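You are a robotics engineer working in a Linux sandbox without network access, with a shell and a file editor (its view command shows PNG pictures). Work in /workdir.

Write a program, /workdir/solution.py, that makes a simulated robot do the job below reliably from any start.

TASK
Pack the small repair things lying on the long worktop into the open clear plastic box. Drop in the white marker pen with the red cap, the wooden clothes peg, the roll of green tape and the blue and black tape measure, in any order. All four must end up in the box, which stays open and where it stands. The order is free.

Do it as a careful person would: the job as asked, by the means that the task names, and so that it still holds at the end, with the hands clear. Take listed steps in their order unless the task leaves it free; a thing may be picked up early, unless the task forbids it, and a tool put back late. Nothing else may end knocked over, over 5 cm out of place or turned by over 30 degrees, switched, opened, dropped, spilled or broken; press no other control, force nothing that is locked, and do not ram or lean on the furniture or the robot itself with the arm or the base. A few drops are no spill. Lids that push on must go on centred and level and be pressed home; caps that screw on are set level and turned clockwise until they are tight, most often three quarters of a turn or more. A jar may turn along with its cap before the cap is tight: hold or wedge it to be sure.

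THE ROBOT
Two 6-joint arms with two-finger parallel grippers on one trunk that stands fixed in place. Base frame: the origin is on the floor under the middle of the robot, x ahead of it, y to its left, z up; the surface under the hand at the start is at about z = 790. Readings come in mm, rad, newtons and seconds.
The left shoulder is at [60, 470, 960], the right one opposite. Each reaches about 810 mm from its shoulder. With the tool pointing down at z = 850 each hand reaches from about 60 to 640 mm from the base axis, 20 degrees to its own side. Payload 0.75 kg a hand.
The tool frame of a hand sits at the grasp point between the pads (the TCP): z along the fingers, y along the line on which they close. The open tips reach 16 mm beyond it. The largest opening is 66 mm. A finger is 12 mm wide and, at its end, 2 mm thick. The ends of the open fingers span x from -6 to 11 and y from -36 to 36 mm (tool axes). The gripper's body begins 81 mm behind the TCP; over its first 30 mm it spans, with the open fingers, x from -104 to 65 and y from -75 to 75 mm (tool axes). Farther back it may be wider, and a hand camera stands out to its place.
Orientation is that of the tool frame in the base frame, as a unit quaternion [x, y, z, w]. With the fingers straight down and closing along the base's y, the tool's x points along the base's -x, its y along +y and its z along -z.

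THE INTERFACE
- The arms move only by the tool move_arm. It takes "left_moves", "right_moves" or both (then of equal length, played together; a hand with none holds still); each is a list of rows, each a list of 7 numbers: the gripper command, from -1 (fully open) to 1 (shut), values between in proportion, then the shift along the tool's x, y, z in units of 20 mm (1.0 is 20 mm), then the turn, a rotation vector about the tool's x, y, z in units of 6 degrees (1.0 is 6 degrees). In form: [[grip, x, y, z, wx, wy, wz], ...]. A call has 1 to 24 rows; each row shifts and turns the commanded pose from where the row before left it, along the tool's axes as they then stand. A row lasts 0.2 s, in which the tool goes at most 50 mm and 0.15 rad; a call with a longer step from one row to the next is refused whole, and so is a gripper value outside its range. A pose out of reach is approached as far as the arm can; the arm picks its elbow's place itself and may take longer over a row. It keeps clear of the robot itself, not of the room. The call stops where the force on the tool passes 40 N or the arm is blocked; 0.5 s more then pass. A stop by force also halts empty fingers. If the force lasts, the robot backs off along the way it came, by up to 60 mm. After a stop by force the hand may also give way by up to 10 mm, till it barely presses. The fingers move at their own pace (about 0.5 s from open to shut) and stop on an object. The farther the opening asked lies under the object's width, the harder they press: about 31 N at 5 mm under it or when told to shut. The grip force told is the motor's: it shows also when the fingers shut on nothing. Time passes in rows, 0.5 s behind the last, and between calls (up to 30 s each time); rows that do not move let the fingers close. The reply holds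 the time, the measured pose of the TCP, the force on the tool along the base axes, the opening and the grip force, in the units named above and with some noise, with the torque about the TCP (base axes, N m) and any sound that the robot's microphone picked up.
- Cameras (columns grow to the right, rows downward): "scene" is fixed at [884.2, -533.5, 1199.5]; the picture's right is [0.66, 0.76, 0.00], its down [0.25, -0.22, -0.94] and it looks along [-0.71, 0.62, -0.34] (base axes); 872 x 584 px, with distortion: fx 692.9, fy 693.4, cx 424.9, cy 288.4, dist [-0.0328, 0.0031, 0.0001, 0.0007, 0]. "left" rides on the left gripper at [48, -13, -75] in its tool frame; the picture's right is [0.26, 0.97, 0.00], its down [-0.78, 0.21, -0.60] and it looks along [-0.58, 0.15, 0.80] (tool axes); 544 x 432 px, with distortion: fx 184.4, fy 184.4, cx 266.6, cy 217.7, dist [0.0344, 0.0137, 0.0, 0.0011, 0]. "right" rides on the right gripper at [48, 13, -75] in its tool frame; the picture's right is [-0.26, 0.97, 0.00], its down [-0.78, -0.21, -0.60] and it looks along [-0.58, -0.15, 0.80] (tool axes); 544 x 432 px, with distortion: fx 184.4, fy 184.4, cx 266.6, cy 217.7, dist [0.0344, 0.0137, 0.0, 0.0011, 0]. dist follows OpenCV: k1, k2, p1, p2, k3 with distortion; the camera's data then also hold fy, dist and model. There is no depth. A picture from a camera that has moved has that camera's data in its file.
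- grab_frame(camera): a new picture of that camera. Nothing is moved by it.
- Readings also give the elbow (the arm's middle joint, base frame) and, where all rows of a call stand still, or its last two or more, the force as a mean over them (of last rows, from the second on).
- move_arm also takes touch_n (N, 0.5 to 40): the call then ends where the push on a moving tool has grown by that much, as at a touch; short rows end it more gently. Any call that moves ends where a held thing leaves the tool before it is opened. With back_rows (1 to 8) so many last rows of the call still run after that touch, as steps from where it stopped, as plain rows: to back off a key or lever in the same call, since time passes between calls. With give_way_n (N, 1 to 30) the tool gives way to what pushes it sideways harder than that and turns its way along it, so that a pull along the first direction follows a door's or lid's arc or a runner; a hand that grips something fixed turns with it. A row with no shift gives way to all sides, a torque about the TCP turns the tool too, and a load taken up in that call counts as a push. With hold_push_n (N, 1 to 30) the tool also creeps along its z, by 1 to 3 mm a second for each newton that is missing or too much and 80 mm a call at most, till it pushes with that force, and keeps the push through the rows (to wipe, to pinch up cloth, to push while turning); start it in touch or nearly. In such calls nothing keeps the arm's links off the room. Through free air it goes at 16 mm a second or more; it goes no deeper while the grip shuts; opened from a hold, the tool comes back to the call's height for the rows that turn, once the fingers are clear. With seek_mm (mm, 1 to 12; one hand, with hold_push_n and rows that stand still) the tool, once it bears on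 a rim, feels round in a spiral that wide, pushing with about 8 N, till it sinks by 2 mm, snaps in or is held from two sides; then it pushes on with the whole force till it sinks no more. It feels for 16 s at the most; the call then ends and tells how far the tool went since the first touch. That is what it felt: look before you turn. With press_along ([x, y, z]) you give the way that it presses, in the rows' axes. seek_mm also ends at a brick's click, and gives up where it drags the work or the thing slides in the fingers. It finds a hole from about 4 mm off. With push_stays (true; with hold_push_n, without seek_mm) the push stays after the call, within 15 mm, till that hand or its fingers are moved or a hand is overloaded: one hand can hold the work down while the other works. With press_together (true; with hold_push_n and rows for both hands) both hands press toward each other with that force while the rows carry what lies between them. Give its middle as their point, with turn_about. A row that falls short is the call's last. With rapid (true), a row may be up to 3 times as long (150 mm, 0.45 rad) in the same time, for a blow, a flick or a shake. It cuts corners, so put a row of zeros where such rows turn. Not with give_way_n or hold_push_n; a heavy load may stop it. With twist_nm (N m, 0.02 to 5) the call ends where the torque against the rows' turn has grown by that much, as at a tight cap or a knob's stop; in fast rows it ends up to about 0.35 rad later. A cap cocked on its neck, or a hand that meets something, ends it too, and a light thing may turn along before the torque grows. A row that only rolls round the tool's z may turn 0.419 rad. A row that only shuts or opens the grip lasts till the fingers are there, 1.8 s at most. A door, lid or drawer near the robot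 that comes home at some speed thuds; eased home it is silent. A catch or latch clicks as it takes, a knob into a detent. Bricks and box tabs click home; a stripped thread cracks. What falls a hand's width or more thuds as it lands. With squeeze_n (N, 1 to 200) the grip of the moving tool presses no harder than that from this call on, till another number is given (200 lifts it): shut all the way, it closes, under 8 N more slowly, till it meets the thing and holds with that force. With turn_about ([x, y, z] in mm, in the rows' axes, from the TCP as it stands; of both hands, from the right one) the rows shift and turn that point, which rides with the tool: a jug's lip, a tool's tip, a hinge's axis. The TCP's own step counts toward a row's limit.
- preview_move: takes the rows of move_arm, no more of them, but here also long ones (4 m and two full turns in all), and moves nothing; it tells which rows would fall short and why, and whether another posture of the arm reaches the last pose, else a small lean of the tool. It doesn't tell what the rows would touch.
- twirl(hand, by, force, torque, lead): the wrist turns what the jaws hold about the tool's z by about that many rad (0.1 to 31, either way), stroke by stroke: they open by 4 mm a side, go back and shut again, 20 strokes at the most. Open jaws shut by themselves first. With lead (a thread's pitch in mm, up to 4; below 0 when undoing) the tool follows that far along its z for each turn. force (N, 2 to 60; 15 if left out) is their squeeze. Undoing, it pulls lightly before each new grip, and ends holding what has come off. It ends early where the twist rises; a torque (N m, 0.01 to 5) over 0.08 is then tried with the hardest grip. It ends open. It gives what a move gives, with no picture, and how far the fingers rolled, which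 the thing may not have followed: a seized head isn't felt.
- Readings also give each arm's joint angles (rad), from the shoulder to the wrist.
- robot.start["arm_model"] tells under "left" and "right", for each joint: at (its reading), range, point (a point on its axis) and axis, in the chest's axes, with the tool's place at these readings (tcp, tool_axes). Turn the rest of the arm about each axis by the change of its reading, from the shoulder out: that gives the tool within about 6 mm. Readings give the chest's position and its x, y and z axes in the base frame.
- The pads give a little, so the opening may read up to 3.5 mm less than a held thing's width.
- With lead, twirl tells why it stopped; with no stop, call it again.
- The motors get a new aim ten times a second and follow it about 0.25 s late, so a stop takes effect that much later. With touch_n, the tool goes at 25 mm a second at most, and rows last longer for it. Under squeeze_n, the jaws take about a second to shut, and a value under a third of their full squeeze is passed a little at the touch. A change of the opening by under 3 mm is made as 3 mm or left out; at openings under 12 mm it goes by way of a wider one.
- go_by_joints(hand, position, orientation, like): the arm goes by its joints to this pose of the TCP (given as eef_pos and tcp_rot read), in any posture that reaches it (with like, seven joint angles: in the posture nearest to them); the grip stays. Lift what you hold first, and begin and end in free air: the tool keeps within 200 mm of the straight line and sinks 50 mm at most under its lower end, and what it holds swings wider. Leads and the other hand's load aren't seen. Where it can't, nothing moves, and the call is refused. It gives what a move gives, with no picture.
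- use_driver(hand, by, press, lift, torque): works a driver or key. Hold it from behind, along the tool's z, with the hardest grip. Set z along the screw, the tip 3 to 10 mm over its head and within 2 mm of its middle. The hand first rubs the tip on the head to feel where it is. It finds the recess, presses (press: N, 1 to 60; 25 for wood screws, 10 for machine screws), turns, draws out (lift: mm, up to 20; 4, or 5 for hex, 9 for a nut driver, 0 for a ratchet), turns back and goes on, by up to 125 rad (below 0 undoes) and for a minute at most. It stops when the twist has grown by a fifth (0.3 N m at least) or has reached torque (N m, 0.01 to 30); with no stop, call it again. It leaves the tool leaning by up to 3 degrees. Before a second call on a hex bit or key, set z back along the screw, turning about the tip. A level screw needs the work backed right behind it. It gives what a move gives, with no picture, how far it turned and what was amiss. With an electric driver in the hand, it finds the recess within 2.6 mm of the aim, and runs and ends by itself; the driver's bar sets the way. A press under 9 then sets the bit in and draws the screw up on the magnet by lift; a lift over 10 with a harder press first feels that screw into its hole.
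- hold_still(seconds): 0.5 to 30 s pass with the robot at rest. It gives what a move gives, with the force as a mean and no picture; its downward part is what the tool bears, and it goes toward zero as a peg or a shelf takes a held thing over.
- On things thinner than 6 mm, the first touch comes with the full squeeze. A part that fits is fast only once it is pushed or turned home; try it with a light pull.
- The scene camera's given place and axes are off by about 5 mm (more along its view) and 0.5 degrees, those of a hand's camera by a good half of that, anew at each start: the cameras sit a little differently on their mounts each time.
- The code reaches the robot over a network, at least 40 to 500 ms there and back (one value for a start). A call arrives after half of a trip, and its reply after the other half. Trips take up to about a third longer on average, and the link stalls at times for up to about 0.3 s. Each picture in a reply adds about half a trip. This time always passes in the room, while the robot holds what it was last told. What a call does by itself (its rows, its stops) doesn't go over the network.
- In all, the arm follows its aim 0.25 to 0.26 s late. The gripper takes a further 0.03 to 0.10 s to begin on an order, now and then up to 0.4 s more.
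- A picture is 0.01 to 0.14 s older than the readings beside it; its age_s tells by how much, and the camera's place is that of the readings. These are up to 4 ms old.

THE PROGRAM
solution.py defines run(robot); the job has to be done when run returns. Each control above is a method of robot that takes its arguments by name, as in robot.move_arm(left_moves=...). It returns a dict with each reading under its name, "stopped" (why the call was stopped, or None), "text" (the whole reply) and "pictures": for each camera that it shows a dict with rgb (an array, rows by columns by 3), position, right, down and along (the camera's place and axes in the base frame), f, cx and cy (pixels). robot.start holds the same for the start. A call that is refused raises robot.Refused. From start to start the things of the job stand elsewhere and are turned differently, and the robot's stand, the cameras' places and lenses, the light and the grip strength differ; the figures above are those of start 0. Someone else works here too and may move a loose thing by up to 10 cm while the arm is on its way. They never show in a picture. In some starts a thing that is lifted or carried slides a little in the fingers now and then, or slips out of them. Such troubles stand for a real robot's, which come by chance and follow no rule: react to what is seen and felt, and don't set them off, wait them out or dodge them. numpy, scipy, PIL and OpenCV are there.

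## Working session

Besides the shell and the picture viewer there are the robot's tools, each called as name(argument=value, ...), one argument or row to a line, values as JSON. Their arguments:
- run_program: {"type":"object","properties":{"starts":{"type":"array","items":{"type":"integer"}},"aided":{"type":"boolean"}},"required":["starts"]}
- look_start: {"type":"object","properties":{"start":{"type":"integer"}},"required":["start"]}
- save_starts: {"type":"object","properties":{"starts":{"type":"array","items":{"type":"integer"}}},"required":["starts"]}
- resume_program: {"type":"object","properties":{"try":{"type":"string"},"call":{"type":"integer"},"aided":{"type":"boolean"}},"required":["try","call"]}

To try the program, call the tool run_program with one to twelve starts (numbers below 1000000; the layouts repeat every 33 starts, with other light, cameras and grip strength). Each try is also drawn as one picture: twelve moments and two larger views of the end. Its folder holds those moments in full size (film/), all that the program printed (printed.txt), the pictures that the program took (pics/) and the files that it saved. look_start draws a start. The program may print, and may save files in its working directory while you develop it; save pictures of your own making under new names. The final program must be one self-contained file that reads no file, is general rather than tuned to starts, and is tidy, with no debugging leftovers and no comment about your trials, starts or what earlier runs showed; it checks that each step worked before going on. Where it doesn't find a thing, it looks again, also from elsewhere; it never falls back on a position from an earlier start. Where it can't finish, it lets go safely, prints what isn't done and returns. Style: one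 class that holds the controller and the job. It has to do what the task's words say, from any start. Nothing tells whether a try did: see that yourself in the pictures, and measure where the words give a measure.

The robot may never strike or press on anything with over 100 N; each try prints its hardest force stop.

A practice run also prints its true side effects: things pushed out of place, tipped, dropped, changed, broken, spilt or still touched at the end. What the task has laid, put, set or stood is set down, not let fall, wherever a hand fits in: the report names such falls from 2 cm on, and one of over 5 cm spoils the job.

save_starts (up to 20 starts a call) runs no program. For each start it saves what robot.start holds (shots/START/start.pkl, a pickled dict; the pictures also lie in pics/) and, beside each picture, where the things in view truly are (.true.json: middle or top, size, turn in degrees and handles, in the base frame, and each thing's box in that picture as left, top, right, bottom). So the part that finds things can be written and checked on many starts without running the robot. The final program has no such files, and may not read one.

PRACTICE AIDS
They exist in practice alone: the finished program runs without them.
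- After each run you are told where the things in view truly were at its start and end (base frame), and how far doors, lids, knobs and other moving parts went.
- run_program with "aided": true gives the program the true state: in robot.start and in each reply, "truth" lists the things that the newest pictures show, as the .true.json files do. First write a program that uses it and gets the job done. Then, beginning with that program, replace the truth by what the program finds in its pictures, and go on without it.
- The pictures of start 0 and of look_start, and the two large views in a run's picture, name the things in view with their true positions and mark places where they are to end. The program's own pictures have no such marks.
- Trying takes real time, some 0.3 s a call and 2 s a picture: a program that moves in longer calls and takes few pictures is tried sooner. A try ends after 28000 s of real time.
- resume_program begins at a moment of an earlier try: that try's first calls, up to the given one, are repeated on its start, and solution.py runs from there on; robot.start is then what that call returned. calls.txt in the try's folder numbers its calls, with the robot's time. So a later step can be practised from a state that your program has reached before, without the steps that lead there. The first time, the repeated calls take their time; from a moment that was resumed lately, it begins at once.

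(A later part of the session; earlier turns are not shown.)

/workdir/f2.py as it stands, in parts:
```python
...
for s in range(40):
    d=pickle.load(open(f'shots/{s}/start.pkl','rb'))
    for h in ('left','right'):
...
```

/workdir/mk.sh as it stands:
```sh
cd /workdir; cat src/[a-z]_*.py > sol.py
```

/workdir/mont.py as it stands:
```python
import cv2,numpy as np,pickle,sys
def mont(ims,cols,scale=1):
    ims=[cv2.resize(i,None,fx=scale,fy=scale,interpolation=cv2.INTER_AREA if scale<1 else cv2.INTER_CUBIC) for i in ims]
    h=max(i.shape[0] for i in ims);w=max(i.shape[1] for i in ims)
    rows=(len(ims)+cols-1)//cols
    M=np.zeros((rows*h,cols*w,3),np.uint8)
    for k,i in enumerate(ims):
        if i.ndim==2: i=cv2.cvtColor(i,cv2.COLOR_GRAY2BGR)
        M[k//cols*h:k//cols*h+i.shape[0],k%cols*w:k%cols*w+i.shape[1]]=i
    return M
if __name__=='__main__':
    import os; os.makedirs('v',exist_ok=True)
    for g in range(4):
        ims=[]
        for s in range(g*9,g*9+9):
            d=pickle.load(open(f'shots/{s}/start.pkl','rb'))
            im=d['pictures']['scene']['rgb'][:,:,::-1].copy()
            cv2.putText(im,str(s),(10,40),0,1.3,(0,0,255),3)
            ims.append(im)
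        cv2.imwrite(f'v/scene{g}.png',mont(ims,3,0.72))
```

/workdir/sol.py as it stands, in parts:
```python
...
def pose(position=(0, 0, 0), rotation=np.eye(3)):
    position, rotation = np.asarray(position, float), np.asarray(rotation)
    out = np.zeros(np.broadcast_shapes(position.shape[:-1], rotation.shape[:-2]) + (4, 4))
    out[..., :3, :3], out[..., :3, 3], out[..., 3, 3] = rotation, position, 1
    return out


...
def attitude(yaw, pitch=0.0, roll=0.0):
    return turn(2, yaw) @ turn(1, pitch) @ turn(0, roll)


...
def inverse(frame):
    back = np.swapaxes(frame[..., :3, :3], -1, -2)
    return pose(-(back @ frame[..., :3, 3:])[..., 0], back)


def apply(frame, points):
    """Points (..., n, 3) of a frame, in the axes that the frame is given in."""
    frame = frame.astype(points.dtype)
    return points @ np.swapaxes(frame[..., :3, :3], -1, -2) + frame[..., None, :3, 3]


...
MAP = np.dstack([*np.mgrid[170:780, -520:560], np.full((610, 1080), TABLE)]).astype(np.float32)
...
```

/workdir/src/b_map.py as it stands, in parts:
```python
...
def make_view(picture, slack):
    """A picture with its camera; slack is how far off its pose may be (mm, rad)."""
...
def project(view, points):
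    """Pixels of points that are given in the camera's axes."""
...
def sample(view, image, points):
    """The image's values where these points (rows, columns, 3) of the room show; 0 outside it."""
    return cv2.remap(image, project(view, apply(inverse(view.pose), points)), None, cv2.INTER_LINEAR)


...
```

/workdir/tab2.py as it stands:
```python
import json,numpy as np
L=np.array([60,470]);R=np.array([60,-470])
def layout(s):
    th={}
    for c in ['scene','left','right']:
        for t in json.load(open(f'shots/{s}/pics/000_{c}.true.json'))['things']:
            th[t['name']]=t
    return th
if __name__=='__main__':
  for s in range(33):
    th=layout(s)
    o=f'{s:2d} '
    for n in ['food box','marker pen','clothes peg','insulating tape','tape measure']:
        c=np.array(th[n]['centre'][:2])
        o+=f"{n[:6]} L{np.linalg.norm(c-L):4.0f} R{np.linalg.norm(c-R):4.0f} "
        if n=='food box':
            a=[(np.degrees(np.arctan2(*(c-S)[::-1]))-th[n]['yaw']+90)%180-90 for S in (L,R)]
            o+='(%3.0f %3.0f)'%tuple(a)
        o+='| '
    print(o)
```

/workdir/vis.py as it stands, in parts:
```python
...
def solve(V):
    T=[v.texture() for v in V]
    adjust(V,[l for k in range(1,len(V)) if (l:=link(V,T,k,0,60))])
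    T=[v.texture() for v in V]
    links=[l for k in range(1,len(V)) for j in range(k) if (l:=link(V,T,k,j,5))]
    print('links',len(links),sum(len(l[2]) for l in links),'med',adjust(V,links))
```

run_program(
  starts=[0,1],
  aided=true,
)

```text
start 0: the program ran to its end; ended at 76 s after 55 calls; force stops 0; side effects: none; picture: runs/008_start0/film.png
truly, at the start (base frame, mm): marker pen middle [385.0, 296.0, 799.0], turned 156.0 degrees; food box middle [499.0, 17.0, 820.0], turned 5.0 degrees; clothes peg middle [473.0, 126.0, 795.0], turned 45.0 degrees; insulating tape middle [409.0, -220.0, 799.0], turned 147.0 degrees; tape measure middle [362.0, -58.0, 823.0], turned 29.0 degrees; teaspoon middle [575.0, -280.0, 797.0], turned -85.0 degrees; mug middle [670.0, -220.0, 837.0], turned -130.0 degrees; tumbler middle [650.0, 20.0, 836.0], turned -90.0 degrees; tumbler middle [700.0, -80.0, 836.0], turned -90.0 degrees; bottle brush middle [595.0, 350.0, 822.0], turned -86.0 degrees
truly, at the end (base frame, mm): marker pen middle [385.0, 296.0, 799.0], turned 156.0 degrees; food box middle [499.0, 17.0, 820.0], turned 5.0 degrees; clothes peg middle [473.0, 126.0, 795.0], turned 45.0 degrees; insulating tape middle [409.0, -220.0, 799.0], turned 147.0 degrees; tape measure middle [362.0, -58.0, 823.0], turned 29.0 degrees; bottle brush middle [595.0, 350.0, 822.0], turned -86.0 degrees; teaspoon middle [575.0, -280.0, 797.0], turned -85.0 degrees; measuring jug middle [635.0, -495.0, 862.0], turned -90.0 degrees
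truly, parts that move: top drawer slides from 0 (shut) to 400 (open) mm: 0 at the start, 0 to 0 on the way, 0 at the end; middle drawer slides from 0 (shut) to 400 (open) mm: 0 at the start, 0 to 0 on the way, 0 at the end; kitchen scale tare button slides from 0 (shut) to 2 (open) mm: -0 at the start, -0 to -0 on the way, -0 at the end
survey 7.541934553 {'left': array([-0.4, -0.2,  2.2]), 'right': array([-1.2, -1.6,  0. ])}
marker pen left 648 pre [ 0.4 -0.3  0.1] post [-4.5 -2.2 -1.8] [ 0.3  0.1 -0.5] shift [7.4 1.2 0.5]
marker pen left 799 pre [-1.6 -1.   0.1] post [-1.6 -1.7  0.1] [-0.   0.3 -0.3] shift [7.2 1.1 0.6]
clothes peg left 537 pre [ 0.2  0.1 -1. ] post [ 2.3  3.8 -0.1] [ 0.3 -0.5  0.3] shift [8.4 3.5 1.4]
clothes peg left 596 pre [-0.9  0.9 -0.4] post [-0.7  0.4 -0.1] [ 0.3  0.  -0.5] shift [8.3 3.3 1.7]
food box left 422 pre [ 2.6  1.7 10.9] post [ 3.6  2.3 10.9] [-0.7 -0.7  0.2] shift [9.1 4.4 1.6]
insulating tape right 670 pre [-0.   1.9 -0.2] post [0.6 2.4 0. ] [-0.4 -0.1  0.2] shift [-5.5  0.6 -0.6]
insulating tape right 766 pre [-0.9  0.1  0.5] post [-0.8  0.1  0.8] [0.1 0.1 0.3] shift [-5.1  0.5 -0.3]
tape measure right 462 pre [1.3 1.  1.7] post [-0.6  0.8  1.6] [ 0.7 -0.5 -0. ] shift [-7.2 -1.6 -0.4]
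tape measure right 553 pre [ 0.4 -1.3 -1.1] post [ 0.6 -1.1 -0.9] [-0.1  0.1 -0.2] shift [-7.  -1.4 -0.3]
food box right 418 pre [ 2.7  0.6 10.3] post [ 1.5  1.  10.1] [ 0.9 -0.7 -0.1] shift [-7.9 -2.1 -0.7]

start 1: the program ran to its end; ended at 100 s after 50 calls; force stops 0; side effects: none; picture: runs/008_start1/film.png
truly, at the start (base frame, mm): marker pen middle [344.0, 192.0, 799.0], turned -118.0 degrees; food box middle [481.0, 59.0, 820.0], turned 93.0 degrees; clothes peg middle [488.0, 284.0, 795.0], turned -116.0 degrees; insulating tape middle [334.0, -137.0, 799.0], turned 169.0 degrees; tape measure middle [297.0, 90.0, 823.0], turned -6.0 degrees; teaspoon middle [575.0, -230.0, 797.0], turned -85.0 degrees; tumbler middle [650.0, 70.0, 836.0], turned -90.0 degrees; mug middle [670.0, -170.0, 837.0], turned -130.0 degrees; tumbler middle [700.0, -30.0, 836.0], turned -90.0 degrees
truly, at the end (base frame, mm): marker pen middle [344.0, 192.0, 799.0], turned -118.0 degrees; food box middle [481.0, 59.0, 820.0], turned 93.0 degrees; clothes peg middle [488.0, 284.0, 795.0], turned -116.0 degrees; insulating tape middle [334.0, -137.0, 799.0], turned 169.0 degrees; tape measure middle [297.0, 90.0, 823.0], turned -6.0 degrees; bottle brush middle [595.0, 400.0, 822.0], turned -86.0 degrees; measuring jug middle [635.0, -445.0, 862.0], turned -90.0 degrees; teaspoon middle [575.0, -230.0, 797.0], turned -85.0 degrees; flask cup middle [650.0, -620.0, 1022.0], turned -90.0 degrees
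truly, parts that move: top drawer slides from 0 (shut) to 400 (open) mm: 0 at the start, 0 to 0 on the way, 0 at the end; kettle lid turns from 0 (shut) to 82 (open) degrees: -0 at the start, -0 to -0 on the way, -0 at the end; kitchen scale tare button slides from 0 (shut) to 2 (open) mm: -0 at the start, -0 to -0 on the way, -0 at the end; middle drawer slides from 0 (shut) to 400 (open) mm: 0 at the start, 0 to 0 on the way, 0 at the end; filter cupboard door turns from 0 (shut) to 88 (open) degrees: 0 at the start, 0 to 0 on the way, 0 at the end
survey 7.714230581999999 {'left': array([ 0. , -0.6, -2. ]), 'right': array([ 1.6, -3.4,  3.6])}
marker pen left 329 pre [-0.3  0.3 -0.3] post [ 2.5 -1.5 -2.3] [ 0.3  0.7 -0.4] shift [-8.1 -6.4 -0.7]
marker pen left 372 pre [-0.1 -0.1 -0.9] post [-0.7 -0.2 -1.5] [0.  0.4 0.2] shift [-7.6 -6.4 -1.3]
clothes peg left 540 pre [-0.5 -0.8 -1.1] post [ 1.8 -0.  -1.4] [ 1.1 -0.8  0.3] shift [-8.4 -9.4 -1.6]
clothes peg left 677 pre [-0.1 -0.2 -0.9] post [ 0.2  0.3 -0.4] [-0.2 -0.1 -0.4] shift [-8.8 -9.  -1.1]
food box left 455 pre [-3.3 -0.2  5.9] post [-7.9 -0.9  6.5] [-0.9 -0.1 -1.1] shift [-11.2  -6.1  -0.8]
insulating tape right 651 pre [ 0.4 -1.7 -0.5] post [ 1.  -1.9 -1.8] [-0.  -0.3  0.4] shift [3.1 2.7 1.5]
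insulating tape right 770 pre [1.4 1.2 0.5] post [1.2 1.4 0.2] [-0.   0.1 -0.6] shift [2.8 3.1 1.2]
food box right 526 pre [-0.6 -0.4  6. ] post [-0.2  0.8  7.6] [ 0.3 -0.3  0.1] shift [3.1 3.7 2.7]
```

```bash
cd /workdir; cat > lg.py <<'E'
import pickle,numpy as np,cv2
from sol import *
from mont import mont
def load(run):
    d=pickle.load(open(f'runs/{run}/log.pkl','rb')); out=[]
    for tag,v in d['log']:
        v=Record(**v); v.tag=tag; v.gray=cv2.cvtColor(v.rgb,cv2.COLOR_RGB2GRAY).astype(np.float32); out.append(v)
    return out,d
E
python - <<'E'
from lg import *
ims=[]
for r in ('008_start0','008_start1'):
    V,d=load(r)
    for v in V[10:]:
        im=v.rgb[:,:,::-1].copy(); c,_=cv2.findContours(v.free,cv2.RETR_LIST,cv2.CHAIN_APPROX_SIMPLE); cv2.drawContours(im,c,-1,(0,255,255),1)
        ims.append(im[:330])
cv2.imwrite('v/a.png',mont([ims[i] for i in (1,3,4,6,7,8,9,14,17)],3))
E
```

```text
(no output)
```

View /workdir/v/a.png

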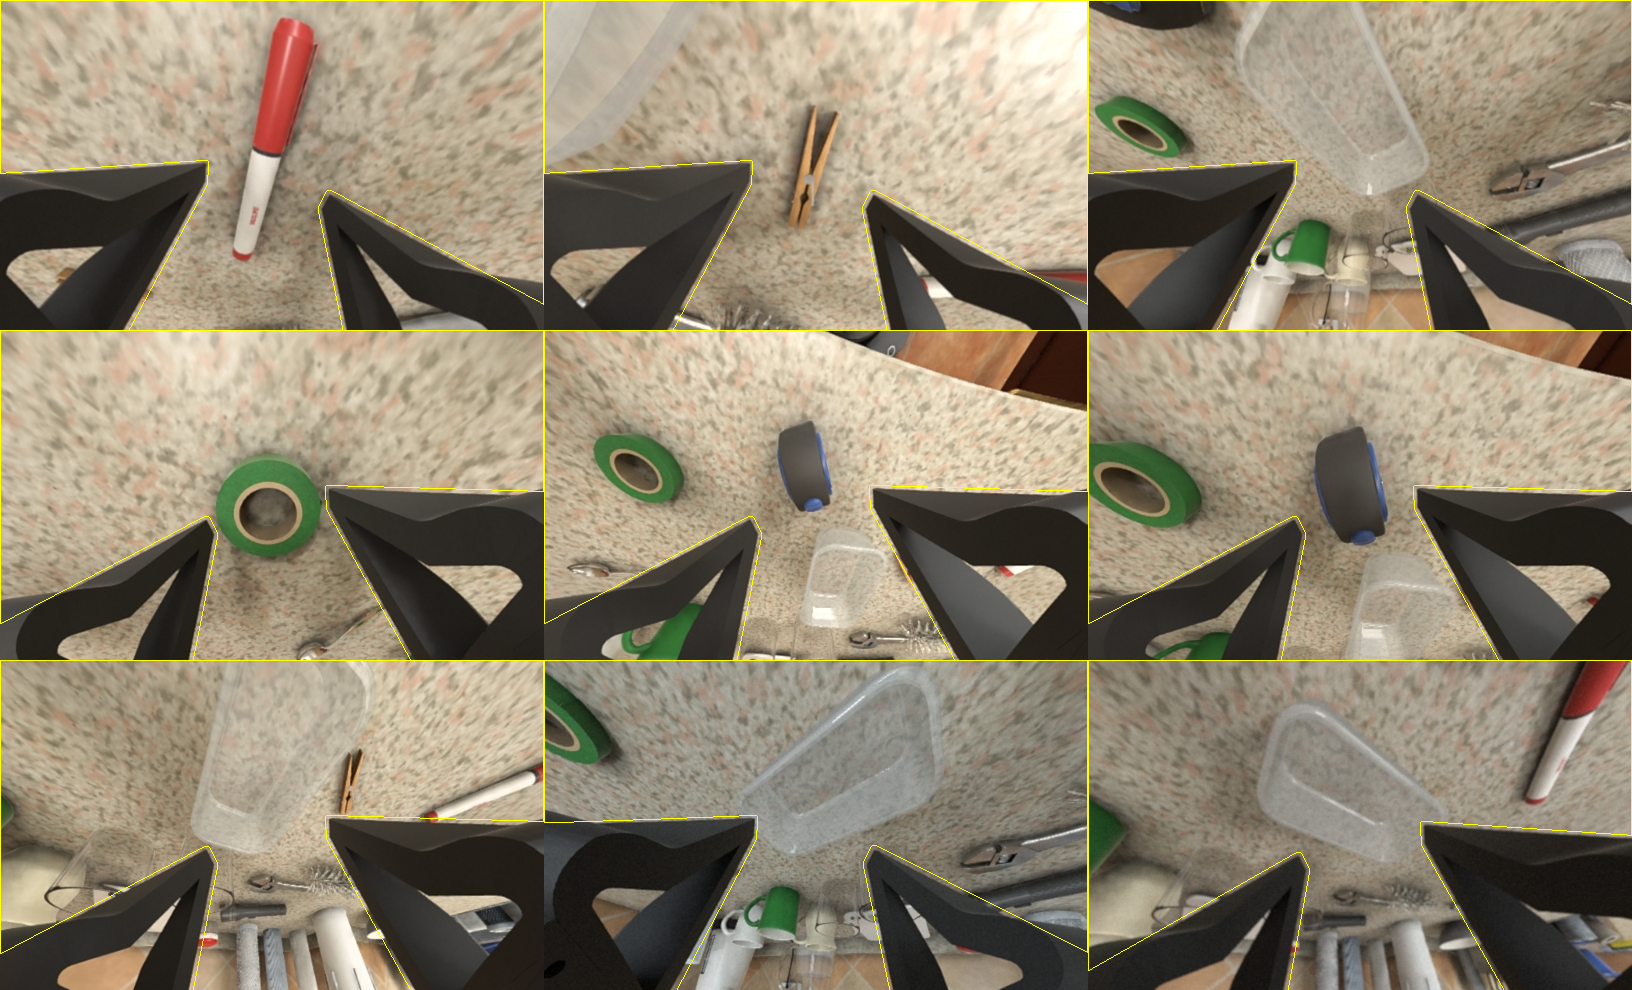

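```bash
cd /workdir; cat > ev.py <<'E'
from lg import *
def tints(view):
    """log colour relative to worktop"""
    L=np.log(cv2.GaussianBlur(view.rgb.astype(np.float32),(0,0),0.7)+8)
    tint=np.dstack([L[...,1],L[...,0]-L[...,1],L[...,2]-L[...,1]])
    h,w=view.free.shape
    spots=MAP[::8,::8]; spots=spots[(spots[...,0]>280)&(spots[...,0]<640)]
    px=project(view,apply(inverse(view.pose),spots))
    seen=np.zeros((h,w),np.uint8); cv2.fillConvexPoly(seen,cv2.convexHull(np.clip(px,-3000,3000).astype(np.int32)),1)
    r,c=np.nonzero((seen&view.free)[::4,::4]); r*=4;c*=4
    sm=cv2.blur(tint,(5,5))[r,c]
    def basis(r,c):
        y,x=r/h-.5,c/w-.5
        return np.stack([x*0+1,x,y,x*x,x*y,y*y],-1).astype(np.float32)
    B=basis(r,c); k=np.zeros((6,3)); k[0]=np.median(sm,0)
    for it in range(6):
        wt=np.exp(-0.5*(((sm-B@k)/(0.25,0.04,0.04))**2).sum(1))
        A=B.T@(B*wt[:,None])+np.diag([0,1,1,1,1,1])*wt.sum()*1e-4
        k=np.linalg.solve(A,B.T@(sm*wt[:,None]))
    return tint-basis(*np.mgrid[:h,:w])@k.astype(np.float32)
if __name__=='__main__':
    ims=[]
    for r,i in (('008_start0',14),('008_start0',19),('008_start1',14),('008_start0',3)):
        V,d=load(r); v=V[i]; t=tints(v)
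        g=lambda a,s:np.clip(128+a/s*128,0,255).astype(np.uint8)[:300]
        f=cv2.GaussianBlur(t,(0,0),1.0)
        ims+=[g(t[...,0],0.6),g(f[...,2]-f[...,1],0.25),g(f[...,2]-0.3*f[...,1]+0.15*f[...,0],0.2)]
    cv2.imwrite('v/a.png',mont(ims,3))
E
python ev.py
```

```text
(no output)
```

View /workdir/v/a.png

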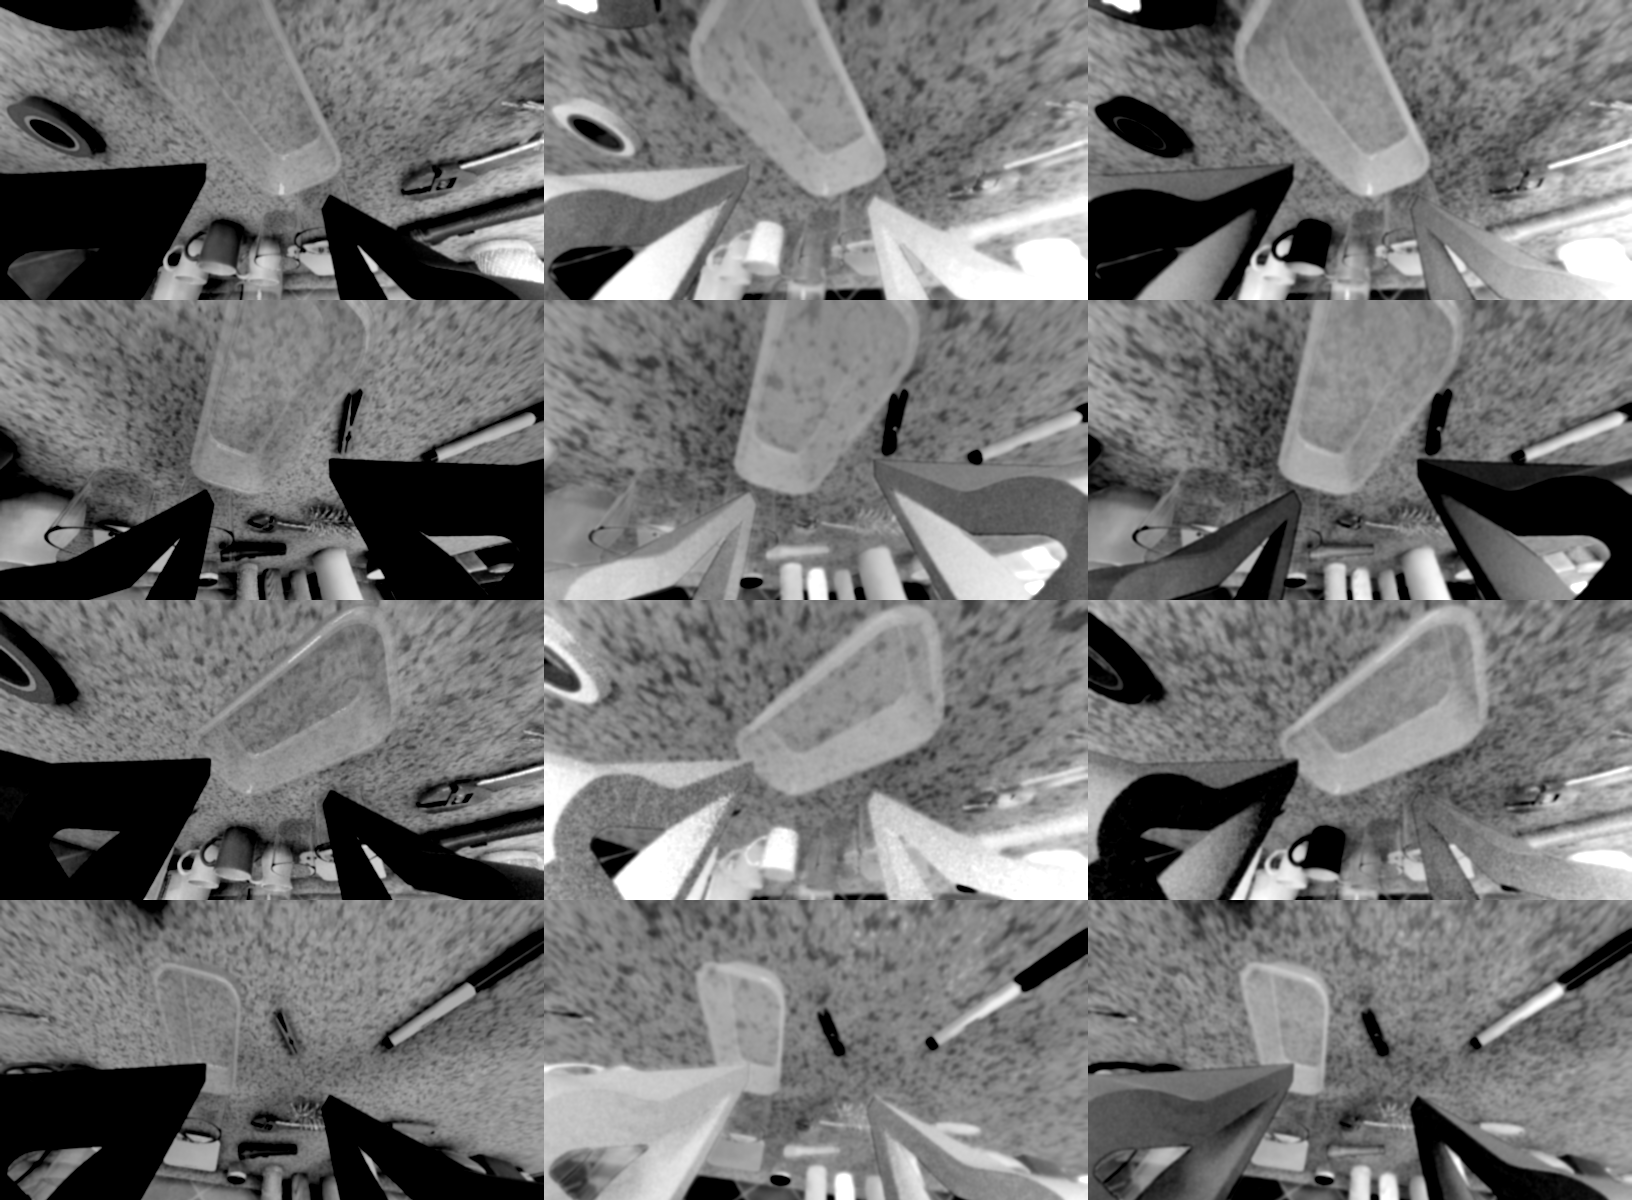

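```bash
cd /workdir; sed -i "s/^        print(tag,h,v and v.ties.*/        if not v or v.ties<100: print(tag,h,v and v.ties)/; s/^    print('survey'.*//" solution.py
```

```text
(no output)
```

run_program(
  starts=[8,12,14,16,19,21,29,31],
  aided=true,
)

```text
start 8: the program ran to its end; ended at 71 s after 49 calls; force stops 0; side effects: none; picture: runs/009_start8/film.png
truly, at the start (base frame, mm): marker pen middle [437.0, 131.0, 799.0], turned -30.0 degrees; food box middle [478.0, -102.0, 820.0], turned 162.0 degrees; clothes peg middle [512.0, 230.0, 795.0], turned -67.0 degrees; insulating tape middle [413.0, -294.0, 799.0], turned -162.0 degrees; tape measure middle [324.0, 108.0, 823.0], turned -60.0 degrees; teaspoon middle [575.0, -280.0, 797.0], turned -85.0 degrees; mug middle [670.0, -220.0, 837.0], turned -130.0 degrees; tumbler middle [650.0, 20.0, 836.0], turned -90.0 degrees; tumbler middle [700.0, -80.0, 836.0], turned -90.0 degrees; bottle brush middle [595.0, 350.0, 822.0], turned -86.0 degrees
truly, at the end (base frame, mm): marker pen middle [437.0, 131.0, 799.0], turned -30.0 degrees; food box middle [478.0, -102.0, 820.0], turned 162.0 degrees; clothes peg middle [512.0, 230.0, 795.0], turned -67.0 degrees; insulating tape middle [413.0, -294.0, 799.0], turned -162.0 degrees; tape measure middle [324.0, 108.0, 823.0], turned -60.0 degrees; teaspoon middle [575.0, -280.0, 797.0], turned -85.0 degrees; bottle brush middle [595.0, 350.0, 822.0], turned -86.0 degrees; measuring jug middle [635.0, -495.0, 862.0], turned -90.0 degrees
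truly, parts that move: top drawer slides from 0 (shut) to 400 (open) mm: 0 at the start, 0 to 0 on the way, 0 at the end; kitchen scale tare button slides from 0 (shut) to 2 (open) mm: -0 at the start, -0 to -0 on the way, -0 at the end; middle drawer slides from 0 (shut) to 400 (open) mm: 0 at the start, 0 to 0 on the way, 0 at the end

start 12: the program ran to its end; ended at 92 s after 55 calls; force stops 0; side effects: none; picture: runs/009_start12/film.png
truly, at the start (base frame, mm): marker pen middle [363.0, 120.0, 799.0], turned 56.0 degrees; food box middle [396.0, -49.0, 820.0], turned 86.0 degrees; clothes peg middle [466.0, 80.0, 795.0], turned 142.0 degrees; insulating tape middle [286.0, -356.0, 799.0], turned -77.0 degrees; tape measure middle [306.0, -66.0, 823.0], turned -106.0 degrees; teaspoon middle [525.0, -330.0, 797.0], turned -85.0 degrees; tumbler middle [600.0, -30.0, 836.0], turned -90.0 degrees; mug middle [620.0, -270.0, 837.0], turned -130.0 degrees; adjustable spanner middle [630.0, 170.0, 798.0], turned -78.0 degrees; bottle brush middle [545.0, 300.0, 822.0], turned -86.0 degrees; measuring jug middle [585.0, -545.0, 862.0], turned -90.0 degrees; mug middle [660.0, -400.0, 837.0], turned -160.0 degrees; tumbler middle [650.0, -130.0, 836.0], turned -90.0 degrees; milk jug middle [720.0, -225.0, 840.0], turned -100.0 degrees
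truly, at the end (base frame, mm): marker pen middle [363.0, 120.0, 799.0], turned 56.0 degrees; food box middle [396.0, -49.0, 820.0], turned 86.0 degrees; clothes peg middle [466.0, 80.0, 795.0], turned 142.0 degrees; insulating tape middle [286.0, -356.0, 799.0], turned -77.0 degrees; tape measure middle [306.0, -66.0, 823.0], turned -106.0 degrees; teaspoon middle [525.0, -330.0, 797.0], turned -85.0 degrees; bottle brush middle [545.0, 300.0, 822.0], turned -86.0 degrees; measuring jug middle [585.0, -545.0, 862.0], turned -90.0 degrees; mug middle [620.0, -270.0, 837.0], turned -130.0 degrees; mug middle [660.0, -400.0, 837.0], turned -160.0 degrees
truly, parts that move: top drawer slides from 0 (shut) to 400 (open) mm: 0 at the start, 0 to 0 on the way, 0 at the end; kitchen scale tare button slides from 0 (shut) to 2 (open) mm: -0 at the start, -0 to -0 on the way, -0 at the end; filter cupboard door turns from 0 (shut) to 88 (open) degrees: 0 at the start, 0 to 0 on the way, 0 at the end

start 14: the program ran to its end; ended at 77 s after 49 calls; force stops 0; side effects: none; picture: runs/009_start14/film.png
truly, at the start (base frame, mm): marker pen middle [376.0, 358.0, 799.0], turned 9.0 degrees; food box middle [531.0, 23.0, 820.0], turned 171.0 degrees; clothes peg middle [507.0, 360.0, 795.0], turned -126.0 degrees; insulating tape middle [488.0, -129.0, 799.0], turned -137.0 degrees; tape measure middle [406.0, 128.0, 823.0], turned 140.0 degrees
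truly, at the end (base frame, mm): marker pen middle [376.0, 358.0, 799.0], turned 9.0 degrees; food box middle [531.0, 23.0, 820.0], turned 171.0 degrees; clothes peg middle [507.0, 360.0, 795.0], turned -126.0 degrees; insulating tape middle [488.0, -129.0, 799.0], turned -137.0 degrees; tape measure middle [406.0, 128.0, 823.0], turned 140.0 degrees; bottle brush middle [645.0, 400.0, 822.0], turned -86.0 degrees; teaspoon middle [625.0, -230.0, 797.0], turned -85.0 degrees; measuring jug middle [685.0, -445.0, 862.0], turned -90.0 degrees
truly, parts that move: top drawer slides from 0 (shut) to 400 (open) mm: 0 at the start, 0 to 0 on the way, 0 at the end; middle drawer slides from 0 (shut) to 400 (open) mm: 0 at the start, 0 to 0 on the way, 0 at the end; kitchen scale tare button slides from 0 (shut) to 2 (open) mm: -0 at the start, -0 to -0 on the way, -0 at the end

start 16: the program ran to its end; ended at 85 s after 49 calls; force stops 0; side effects: none; picture: runs/009_start16/film.png
truly, at the start (base frame, mm): marker pen middle [465.0, 181.0, 799.0], turned 37.0 degrees; food box middle [541.0, -46.0, 820.0], turned -165.0 degrees; clothes peg middle [622.0, 114.0, 795.0], turned -120.0 degrees; insulating tape middle [479.0, -282.0, 799.0], turned -26.0 degrees; tape measure middle [348.0, 15.0, 823.0], turned 58.0 degrees; teaspoon middle [625.0, -280.0, 797.0], turned -85.0 degrees; mug middle [720.0, -220.0, 837.0], turned -130.0 degrees
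truly, at the end (base frame, mm): marker pen middle [465.0, 181.0, 799.0], turned 37.0 degrees; food box middle [541.0, -46.0, 820.0], turned -165.0 degrees; clothes peg middle [622.0, 114.0, 795.0], turned -120.0 degrees; insulating tape middle [479.0, -282.0, 799.0], turned -26.0 degrees; tape measure middle [348.0, 15.0, 823.0], turned 58.0 degrees; bottle brush middle [645.0, 350.0, 822.0], turned -86.0 degrees; teaspoon middle [625.0, -280.0, 797.0], turned -85.0 degrees
truly, parts that move: top drawer slides from 0 (shut) to 400 (open) mm: 0 at the start, 0 to 0 on the way, 0 at the end; middle drawer slides from 0 (shut) to 400 (open) mm: 0 at the start, 0 to 0 on the way, 0 at the end

start 19: the program ran to its end; ended at 76 s after 43 calls; force stops 0; side effects: none; picture: runs/009_start19/film.png
truly, at the start (base frame, mm): marker pen middle [441.0, 271.0, 799.0], turned -41.0 degrees; food box middle [540.0, -98.0, 820.0], turned -35.0 degrees; clothes peg middle [562.0, 120.0, 795.0], turned -145.0 degrees; insulating tape middle [450.0, -319.0, 799.0], turned 45.0 degrees; tape measure middle [399.0, 36.0, 823.0], turned -31.0 degrees; tumbler middle [700.0, 20.0, 836.0], turned -90.0 degrees
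truly, at the end (base frame, mm): marker pen middle [441.0, 271.0, 799.0], turned -41.0 degrees; food box middle [540.0, -98.0, 820.0], turned -35.0 degrees; clothes peg middle [562.0, 120.0, 795.0], turned -145.0 degrees; insulating tape middle [450.0, -319.0, 799.0], turned 45.0 degrees; tape measure middle [399.0, 36.0, 823.0], turned -31.0 degrees; teaspoon middle [625.0, -280.0, 797.0], turned -85.0 degrees; bottle brush middle [645.0, 350.0, 822.0], turned -86.0 degrees; measuring jug middle [685.0, -495.0, 862.0], turned -90.0 degrees
truly, parts that move: top drawer slides from 0 (shut) to 400 (open) mm: 0 at the start, 0 to 0 on the way, 0 at the end; middle drawer slides from 0 (shut) to 400 (open) mm: 0 at the start, 0 to 0 on the way, 0 at the end; kitchen scale tare button slides from 0 (shut) to 2 (open) mm: -0 at the start, -0 to -0 on the way, -0 at the end; filter cupboard door turns from 0 (shut) to 88 (open) degrees: 0 at the start, 0 to 0 on the way, 0 at the end

start 21: the program ran to its end; ended at 91 s after 55 calls; force stops 0; side effects: none; picture: runs/009_start21/film.png
truly, at the start (base frame, mm): marker pen middle [491.0, 310.0, 799.0], turned -90.0 degrees; food box middle [558.0, 30.0, 820.0], turned 83.0 degrees; clothes peg middle [572.0, 179.0, 795.0], turned -7.0 degrees; insulating tape middle [389.0, -242.0, 799.0], turned 107.0 degrees; tape measure middle [373.0, -31.0, 823.0], turned -46.0 degrees
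truly, at the end (base frame, mm): marker pen middle [491.0, 310.0, 799.0], turned -90.0 degrees; food box middle [558.0, 30.0, 820.0], turned 83.0 degrees; clothes peg middle [572.0, 179.0, 795.0], turned -7.0 degrees; insulating tape middle [389.0, -242.0, 799.0], turned 107.0 degrees; tape measure middle [373.0, -31.0, 823.0], turned -46.0 degrees; bottle brush middle [645.0, 400.0, 822.0], turned -86.0 degrees; teaspoon middle [625.0, -230.0, 797.0], turned -85.0 degrees; measuring jug middle [685.0, -445.0, 862.0], turned -90.0 degrees
truly, parts that move: top drawer slides from 0 (shut) to 400 (open) mm: 0 at the start, 0 to 0 on the way, 0 at the end; middle drawer slides from 0 (shut) to 400 (open) mm: 0 at the start, 0 to 0 on the way, 0 at the end; kitchen scale tare button slides from 0 (shut) to 2 (open) mm: -0 at the start, -0 to -0 on the way, -0 at the end; filter cupboard door turns from 0 (shut) to 88 (open) degrees: 0 at the start, 0 to 0 on the way, 0 at the end

start 29: the program ran to its end; ended at 87 s after 55 calls; force stops 0; side effects: none; picture: runs/009_start29/film.png
truly, at the start (base frame, mm): marker pen middle [290.0, 243.0, 799.0], turned -1.0 degrees; food box middle [446.0, -52.0, 820.0], turned -107.0 degrees; clothes peg middle [336.0, 97.0, 795.0], turned 47.0 degrees; insulating tape middle [329.0, -221.0, 799.0], turned -130.0 degrees; tape measure middle [306.0, -134.0, 823.0], turned -15.0 degrees; teaspoon middle [525.0, -280.0, 797.0], turned -85.0 degrees; mug middle [620.0, -220.0, 837.0], turned -130.0 degrees; tumbler middle [600.0, 20.0, 836.0], turned -90.0 degrees; tumbler middle [650.0, -80.0, 836.0], turned -90.0 degrees; mug middle [660.0, -350.0, 837.0], turned -160.0 degrees; adjustable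 spanner middle [630.0, 220.0, 798.0], turned -78.0 degrees; measuring jug middle [585.0, -495.0, 862.0], turned -90.0 degrees; milk jug middle [720.0, -175.0, 840.0], turned -100.0 degrees; bottle brush middle [545.0, 350.0, 822.0], turned -86.0 degrees
truly, at the end (base frame, mm): marker pen middle [290.0, 243.0, 799.0], turned -1.0 degrees; food box middle [446.0, -52.0, 820.0], turned -107.0 degrees; clothes peg middle [336.0, 97.0, 795.0], turned 47.0 degrees; insulating tape middle [329.0, -221.0, 799.0], turned -130.0 degrees; tape measure middle [306.0, -134.0, 823.0], turned -15.0 degrees; bottle brush middle [545.0, 350.0, 822.0], turned -86.0 degrees; teaspoon middle [525.0, -280.0, 797.0], turned -85.0 degrees; measuring jug middle [585.0, -495.0, 862.0], turned -90.0 degrees; flask cup middle [600.0, -670.0, 1022.0], turned -90.0 degrees; mug middle [620.0, -220.0, 837.0], turned -130.0 degrees; mug middle [660.0, -350.0, 837.0], turned -160.0 degrees; vacuum flask middle [600.0, -670.0, 916.0], turned -90.0 degrees
truly, parts that move: top drawer slides from 0 (shut) to 400 (open) mm: 0 at the start, 0 to 0 on the way, 0 at the end; kettle lid turns from 0 (shut) to 82 (open) degrees: -0 at the start, -0 to -0 on the way, -0 at the end

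start 31: the program ran to its end; ended at 85 s after 55 calls; force stops 0; side effects: none; picture: runs/009_start31/film.png
truly, at the start (base frame, mm): marker pen middle [373.0, 139.0, 799.0], turned -50.0 degrees; food box middle [554.0, -45.0, 820.0], turned 160.0 degrees; clothes peg middle [494.0, 254.0, 795.0], turned -71.0 degrees; insulating tape middle [498.0, -296.0, 799.0], turned 121.0 degrees; tape measure middle [349.0, -125.0, 823.0], turned 76.0 degrees
truly, at the end (base frame, mm): marker pen middle [373.0, 139.0, 799.0], turned -50.0 degrees; food box middle [554.0, -45.0, 820.0], turned 160.0 degrees; clothes peg middle [494.0, 254.0, 795.0], turned -71.0 degrees; insulating tape middle [498.0, -296.0, 799.0], turned 121.0 degrees; tape measure middle [349.0, -125.0, 823.0], turned 76.0 degrees; teaspoon middle [625.0, -330.0, 797.0], turned -85.0 degrees; bottle brush middle [645.0, 300.0, 822.0], turned -86.0 degrees
truly, parts that move: top drawer slides from 0 (shut) to 400 (open) mm: 0 at the start, 0 to 0 on the way, 0 at the end; middle drawer slides from 0 (shut) to 400 (open) mm: 0 at the start, 0 to 0 on the way, 0 at the end; kitchen scale tare button slides from 0 (shut) to 2 (open) mm: -0 at the start, -0 to -0 on the way, -0 at the end
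```

```bash
cd /workdir; cat > src/c_see.py <<'E'
# ---------------------------------------------------------------------------------------- colours

RED, WHITE, GREEN, WOOD, DARK, HAZE = range(6)


def tints(view):
    """Log brightness, redness and blueness of each pixel, against the worktop in the light there."""
    log = np.log(cv2.GaussianBlur(view.rgb.astype(np.float32), (0, 0), 0.7) + 8)
    tint = np.dstack([log[..., 1], log[..., 0] - log[..., 1], log[..., 2] - log[..., 1]])
    height, width = view.free.shape
    y, x = np.mgrid[-0.5:0.5:height * 1j, -0.5:0.5:width * 1j].astype(np.float32)
    terms = np.dstack([np.ones_like(x), x, y, x * x, x * y, y * y])
    worktop = np.zeros_like(view.free)
    spots = project(view, apply(inverse(view.pose), MAP[110:470:8, ::8].reshape(-1, 3)))
    cv2.fillConvexPoly(worktop, cv2.convexHull(spots.astype(np.int32)), 1)
    chosen = (worktop & view.free)[::4, ::4] > 0
    known, basis = cv2.blur(tint, (5, 5))[::4, ::4][chosen], terms[::4, ::4][chosen]
    light = np.vstack([np.median(known, 0), np.zeros((5, 3))])
    for _ in range(6):
        trust = np.exp(-0.5 * (((known - basis @ light) / (0.25, 0.04, 0.04)) ** 2).sum(1, keepdims=True)) + 1e-9
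        light = np.linalg.solve(basis.T @ (basis * trust) + np.diag([0, 1, 1, 1, 1, 1]) * trust.sum() * 1e-4,
                                basis.T @ (known * trust))
    return np.moveaxis(tint - terms @ light.astype(np.float32), -1, 0)


def colours(view):
    """For each colour a picture that is 1 where it shows, -1 where it doesn't and 0 where hidden."""
    def ramp(value, low, high):
        return np.clip((value - low) / (high - low) * 2 - 1, -1, 1)

    bright, red, blue = tints(view)
    pale = cv2.GaussianBlur(blue - 0.3 * red + 0.15 * bright, (0, 0), 0.7)
    found = np.zeros((6,) + bright.shape, np.float32)
    found[RED] = ramp(red + 0.7 * np.minimum(blue, 0), 0.12, 0.45)
    found[WHITE] = np.minimum(ramp(pale + 0.2 * bright, 0.04, 0.18), ramp(bright, -0.3, 0))
    found[GREEN] = ramp(np.minimum(-red, -1.3 * blue), 0.03, 0.25)
    found[WOOD] = ramp(np.minimum(-blue, 2 * red) - 0.08 * bright, 0.06, 0.25)
    coloured = found[[RED, GREEN, WOOD]].max(0)
    found[DARK] = np.maximum(np.minimum(ramp(-bright, 0.3, 0.8), -coloured), ramp(np.minimum(blue, -2 * red), 0.15, 0.3))
    coloured = np.maximum(coloured, found[DARK])
    found[HAZE] = ramp(pale, -0.03, 0.2) * np.clip(-coloured, 0, 1)
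    return found * view.free


E
sh mk.sh; cat > ev.py <<'E'
from lg import *
import sys
def show(v):
    c=(colours(v)+1)/2; u=c*0+0
    pal=np.array([[0,0,255],[255,255,255],[0,200,0],[0,160,255],[255,0,120],[0,0,0]],np.float32)
    im=np.clip(np.einsum('khw,kc->hwc',c,pal),0,255)*v.free[...,None]
    return [v.rgb[:300,:,::-1],im.astype(np.uint8)[:300],(c[5]*255).astype(np.uint8)[:300]]
if __name__=='__main__':
    ims=[]
    for r,i in (('009_start8',8),('009_start12',3),('009_start14',-1),('009_start29',11)):
        V,d=load(r); ims+=show(V[i])
    cv2.imwrite('v/a.png',mont(ims,3))
E
python ev.py
```

```text
(no output)
```

View /workdir/v/a.png

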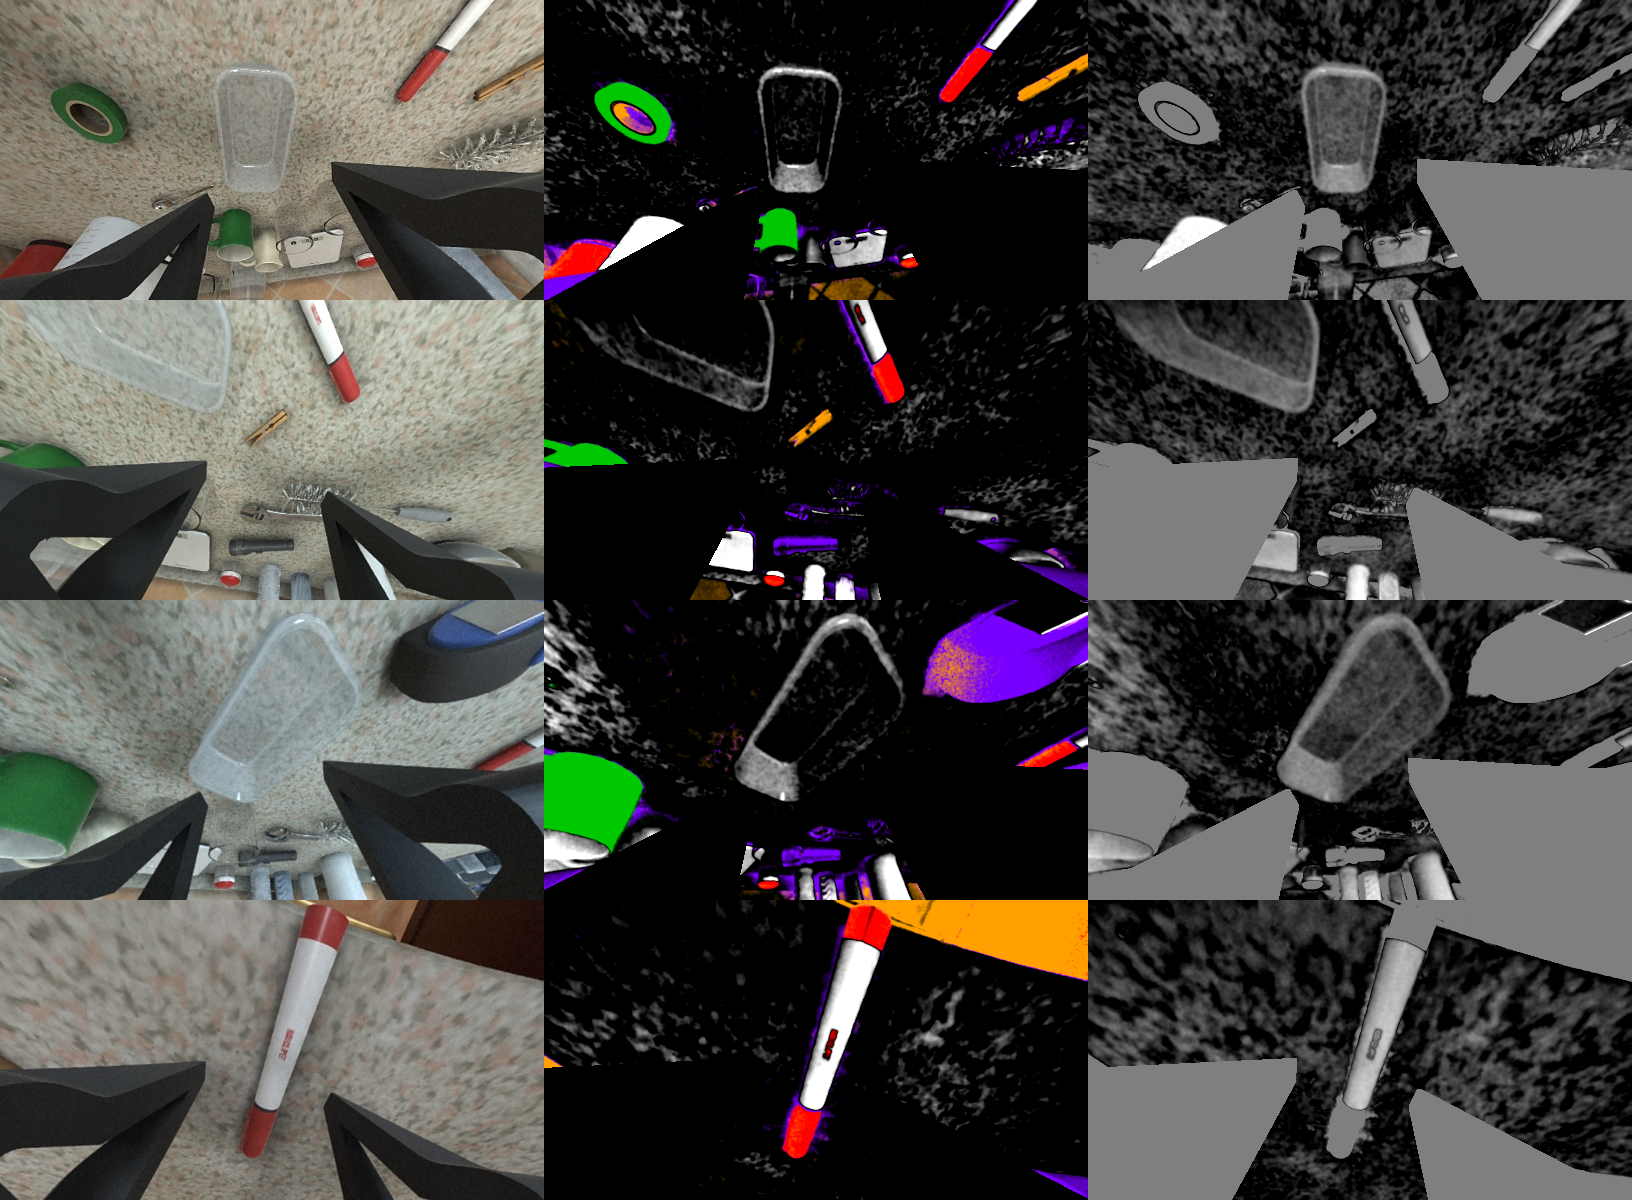

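```bash
cd /workdir; cat > sh1.py <<'E'
from lg import *
from tab2 import layout
ims=[]
def rect(v,F,u,w,o,half=(45,45),k=4):
    a,b=np.meshgrid(np.arange(-half[0],half[0],1/k),np.arange(half[1],-half[1],-1/k))
    P=(a[...,None]*np.array(u)+b[...,None]*np.array(w)+o).astype(np.float32)
    im=sample(v,v.rgb,apply(F,P))[:,:,::-1]; im=(255*(im/255)**.7).astype(np.uint8).copy()
    for g in range(-80,81,10):
        for h in range(-80,81,10): cv2.circle(im,(int((g+half[0])*k),int((half[1]-h)*k)),1+(g==0 or h==0),(0,255,255),-1)
    return im
c=[]
for s in range(40):
    t=layout(s)['tape measure']; v=make_view(pickle.load(open(f'shots/{s}/start.pkl','rb'))['pictures']['scene'],(1,1))
    F=pose(t['centre'],attitude(np.radians(t['yaw']))); e=apply(inverse(F),v.pose[None,:3,3])[0]
    c.append((abs(e[0]/e[1]),s,v,F,np.sign(e[1])))
c.sort(key=lambda a:a[0])
for _,s,v,F,sg in c[:8]:
    im=rect(v,F,(1,0,0),(0,0,1),(0,13*sg,0)); cv2.putText(im,f'{s} {sg}',(5,20),0,.6,(0,0,255)); ims.append(im)
for r in ('008_start0','009_start12','009_start21','009_start29'):
    V,d=load(r); t=layout(int(r.split('start')[1]))['tape measure']; F=pose(t['centre'],attitude(np.radians(t['yaw'])))
    v=[v for v in V if v.tag=='tape measure'][0]; ims.append(rect(v,F,(1,0,0),(0,1,0),(0,0,10)))
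cv2.imwrite('v/a.png',mont(ims,4))
ims=[]
for r in ('008_start0','008_start1','009_start12','009_start29'):
    V,d=load(r)
    for n in('marker pen','clothes peg'):
        t=layout(int(r.split('start')[1]))[n]; F=pose(t['centre'],attitude(np.radians(t['yaw'])))
        v=[v for v in V if v.tag==n][0]; ims.append(rect(v,F,(1,0,0),(0,1,0),(0,0,0 if n[0]=='m' else 4),(80,18),5))
cv2.imwrite('v/b.png',mont(ims,2))
E
python sh1.py
```

```text
(no output)
```

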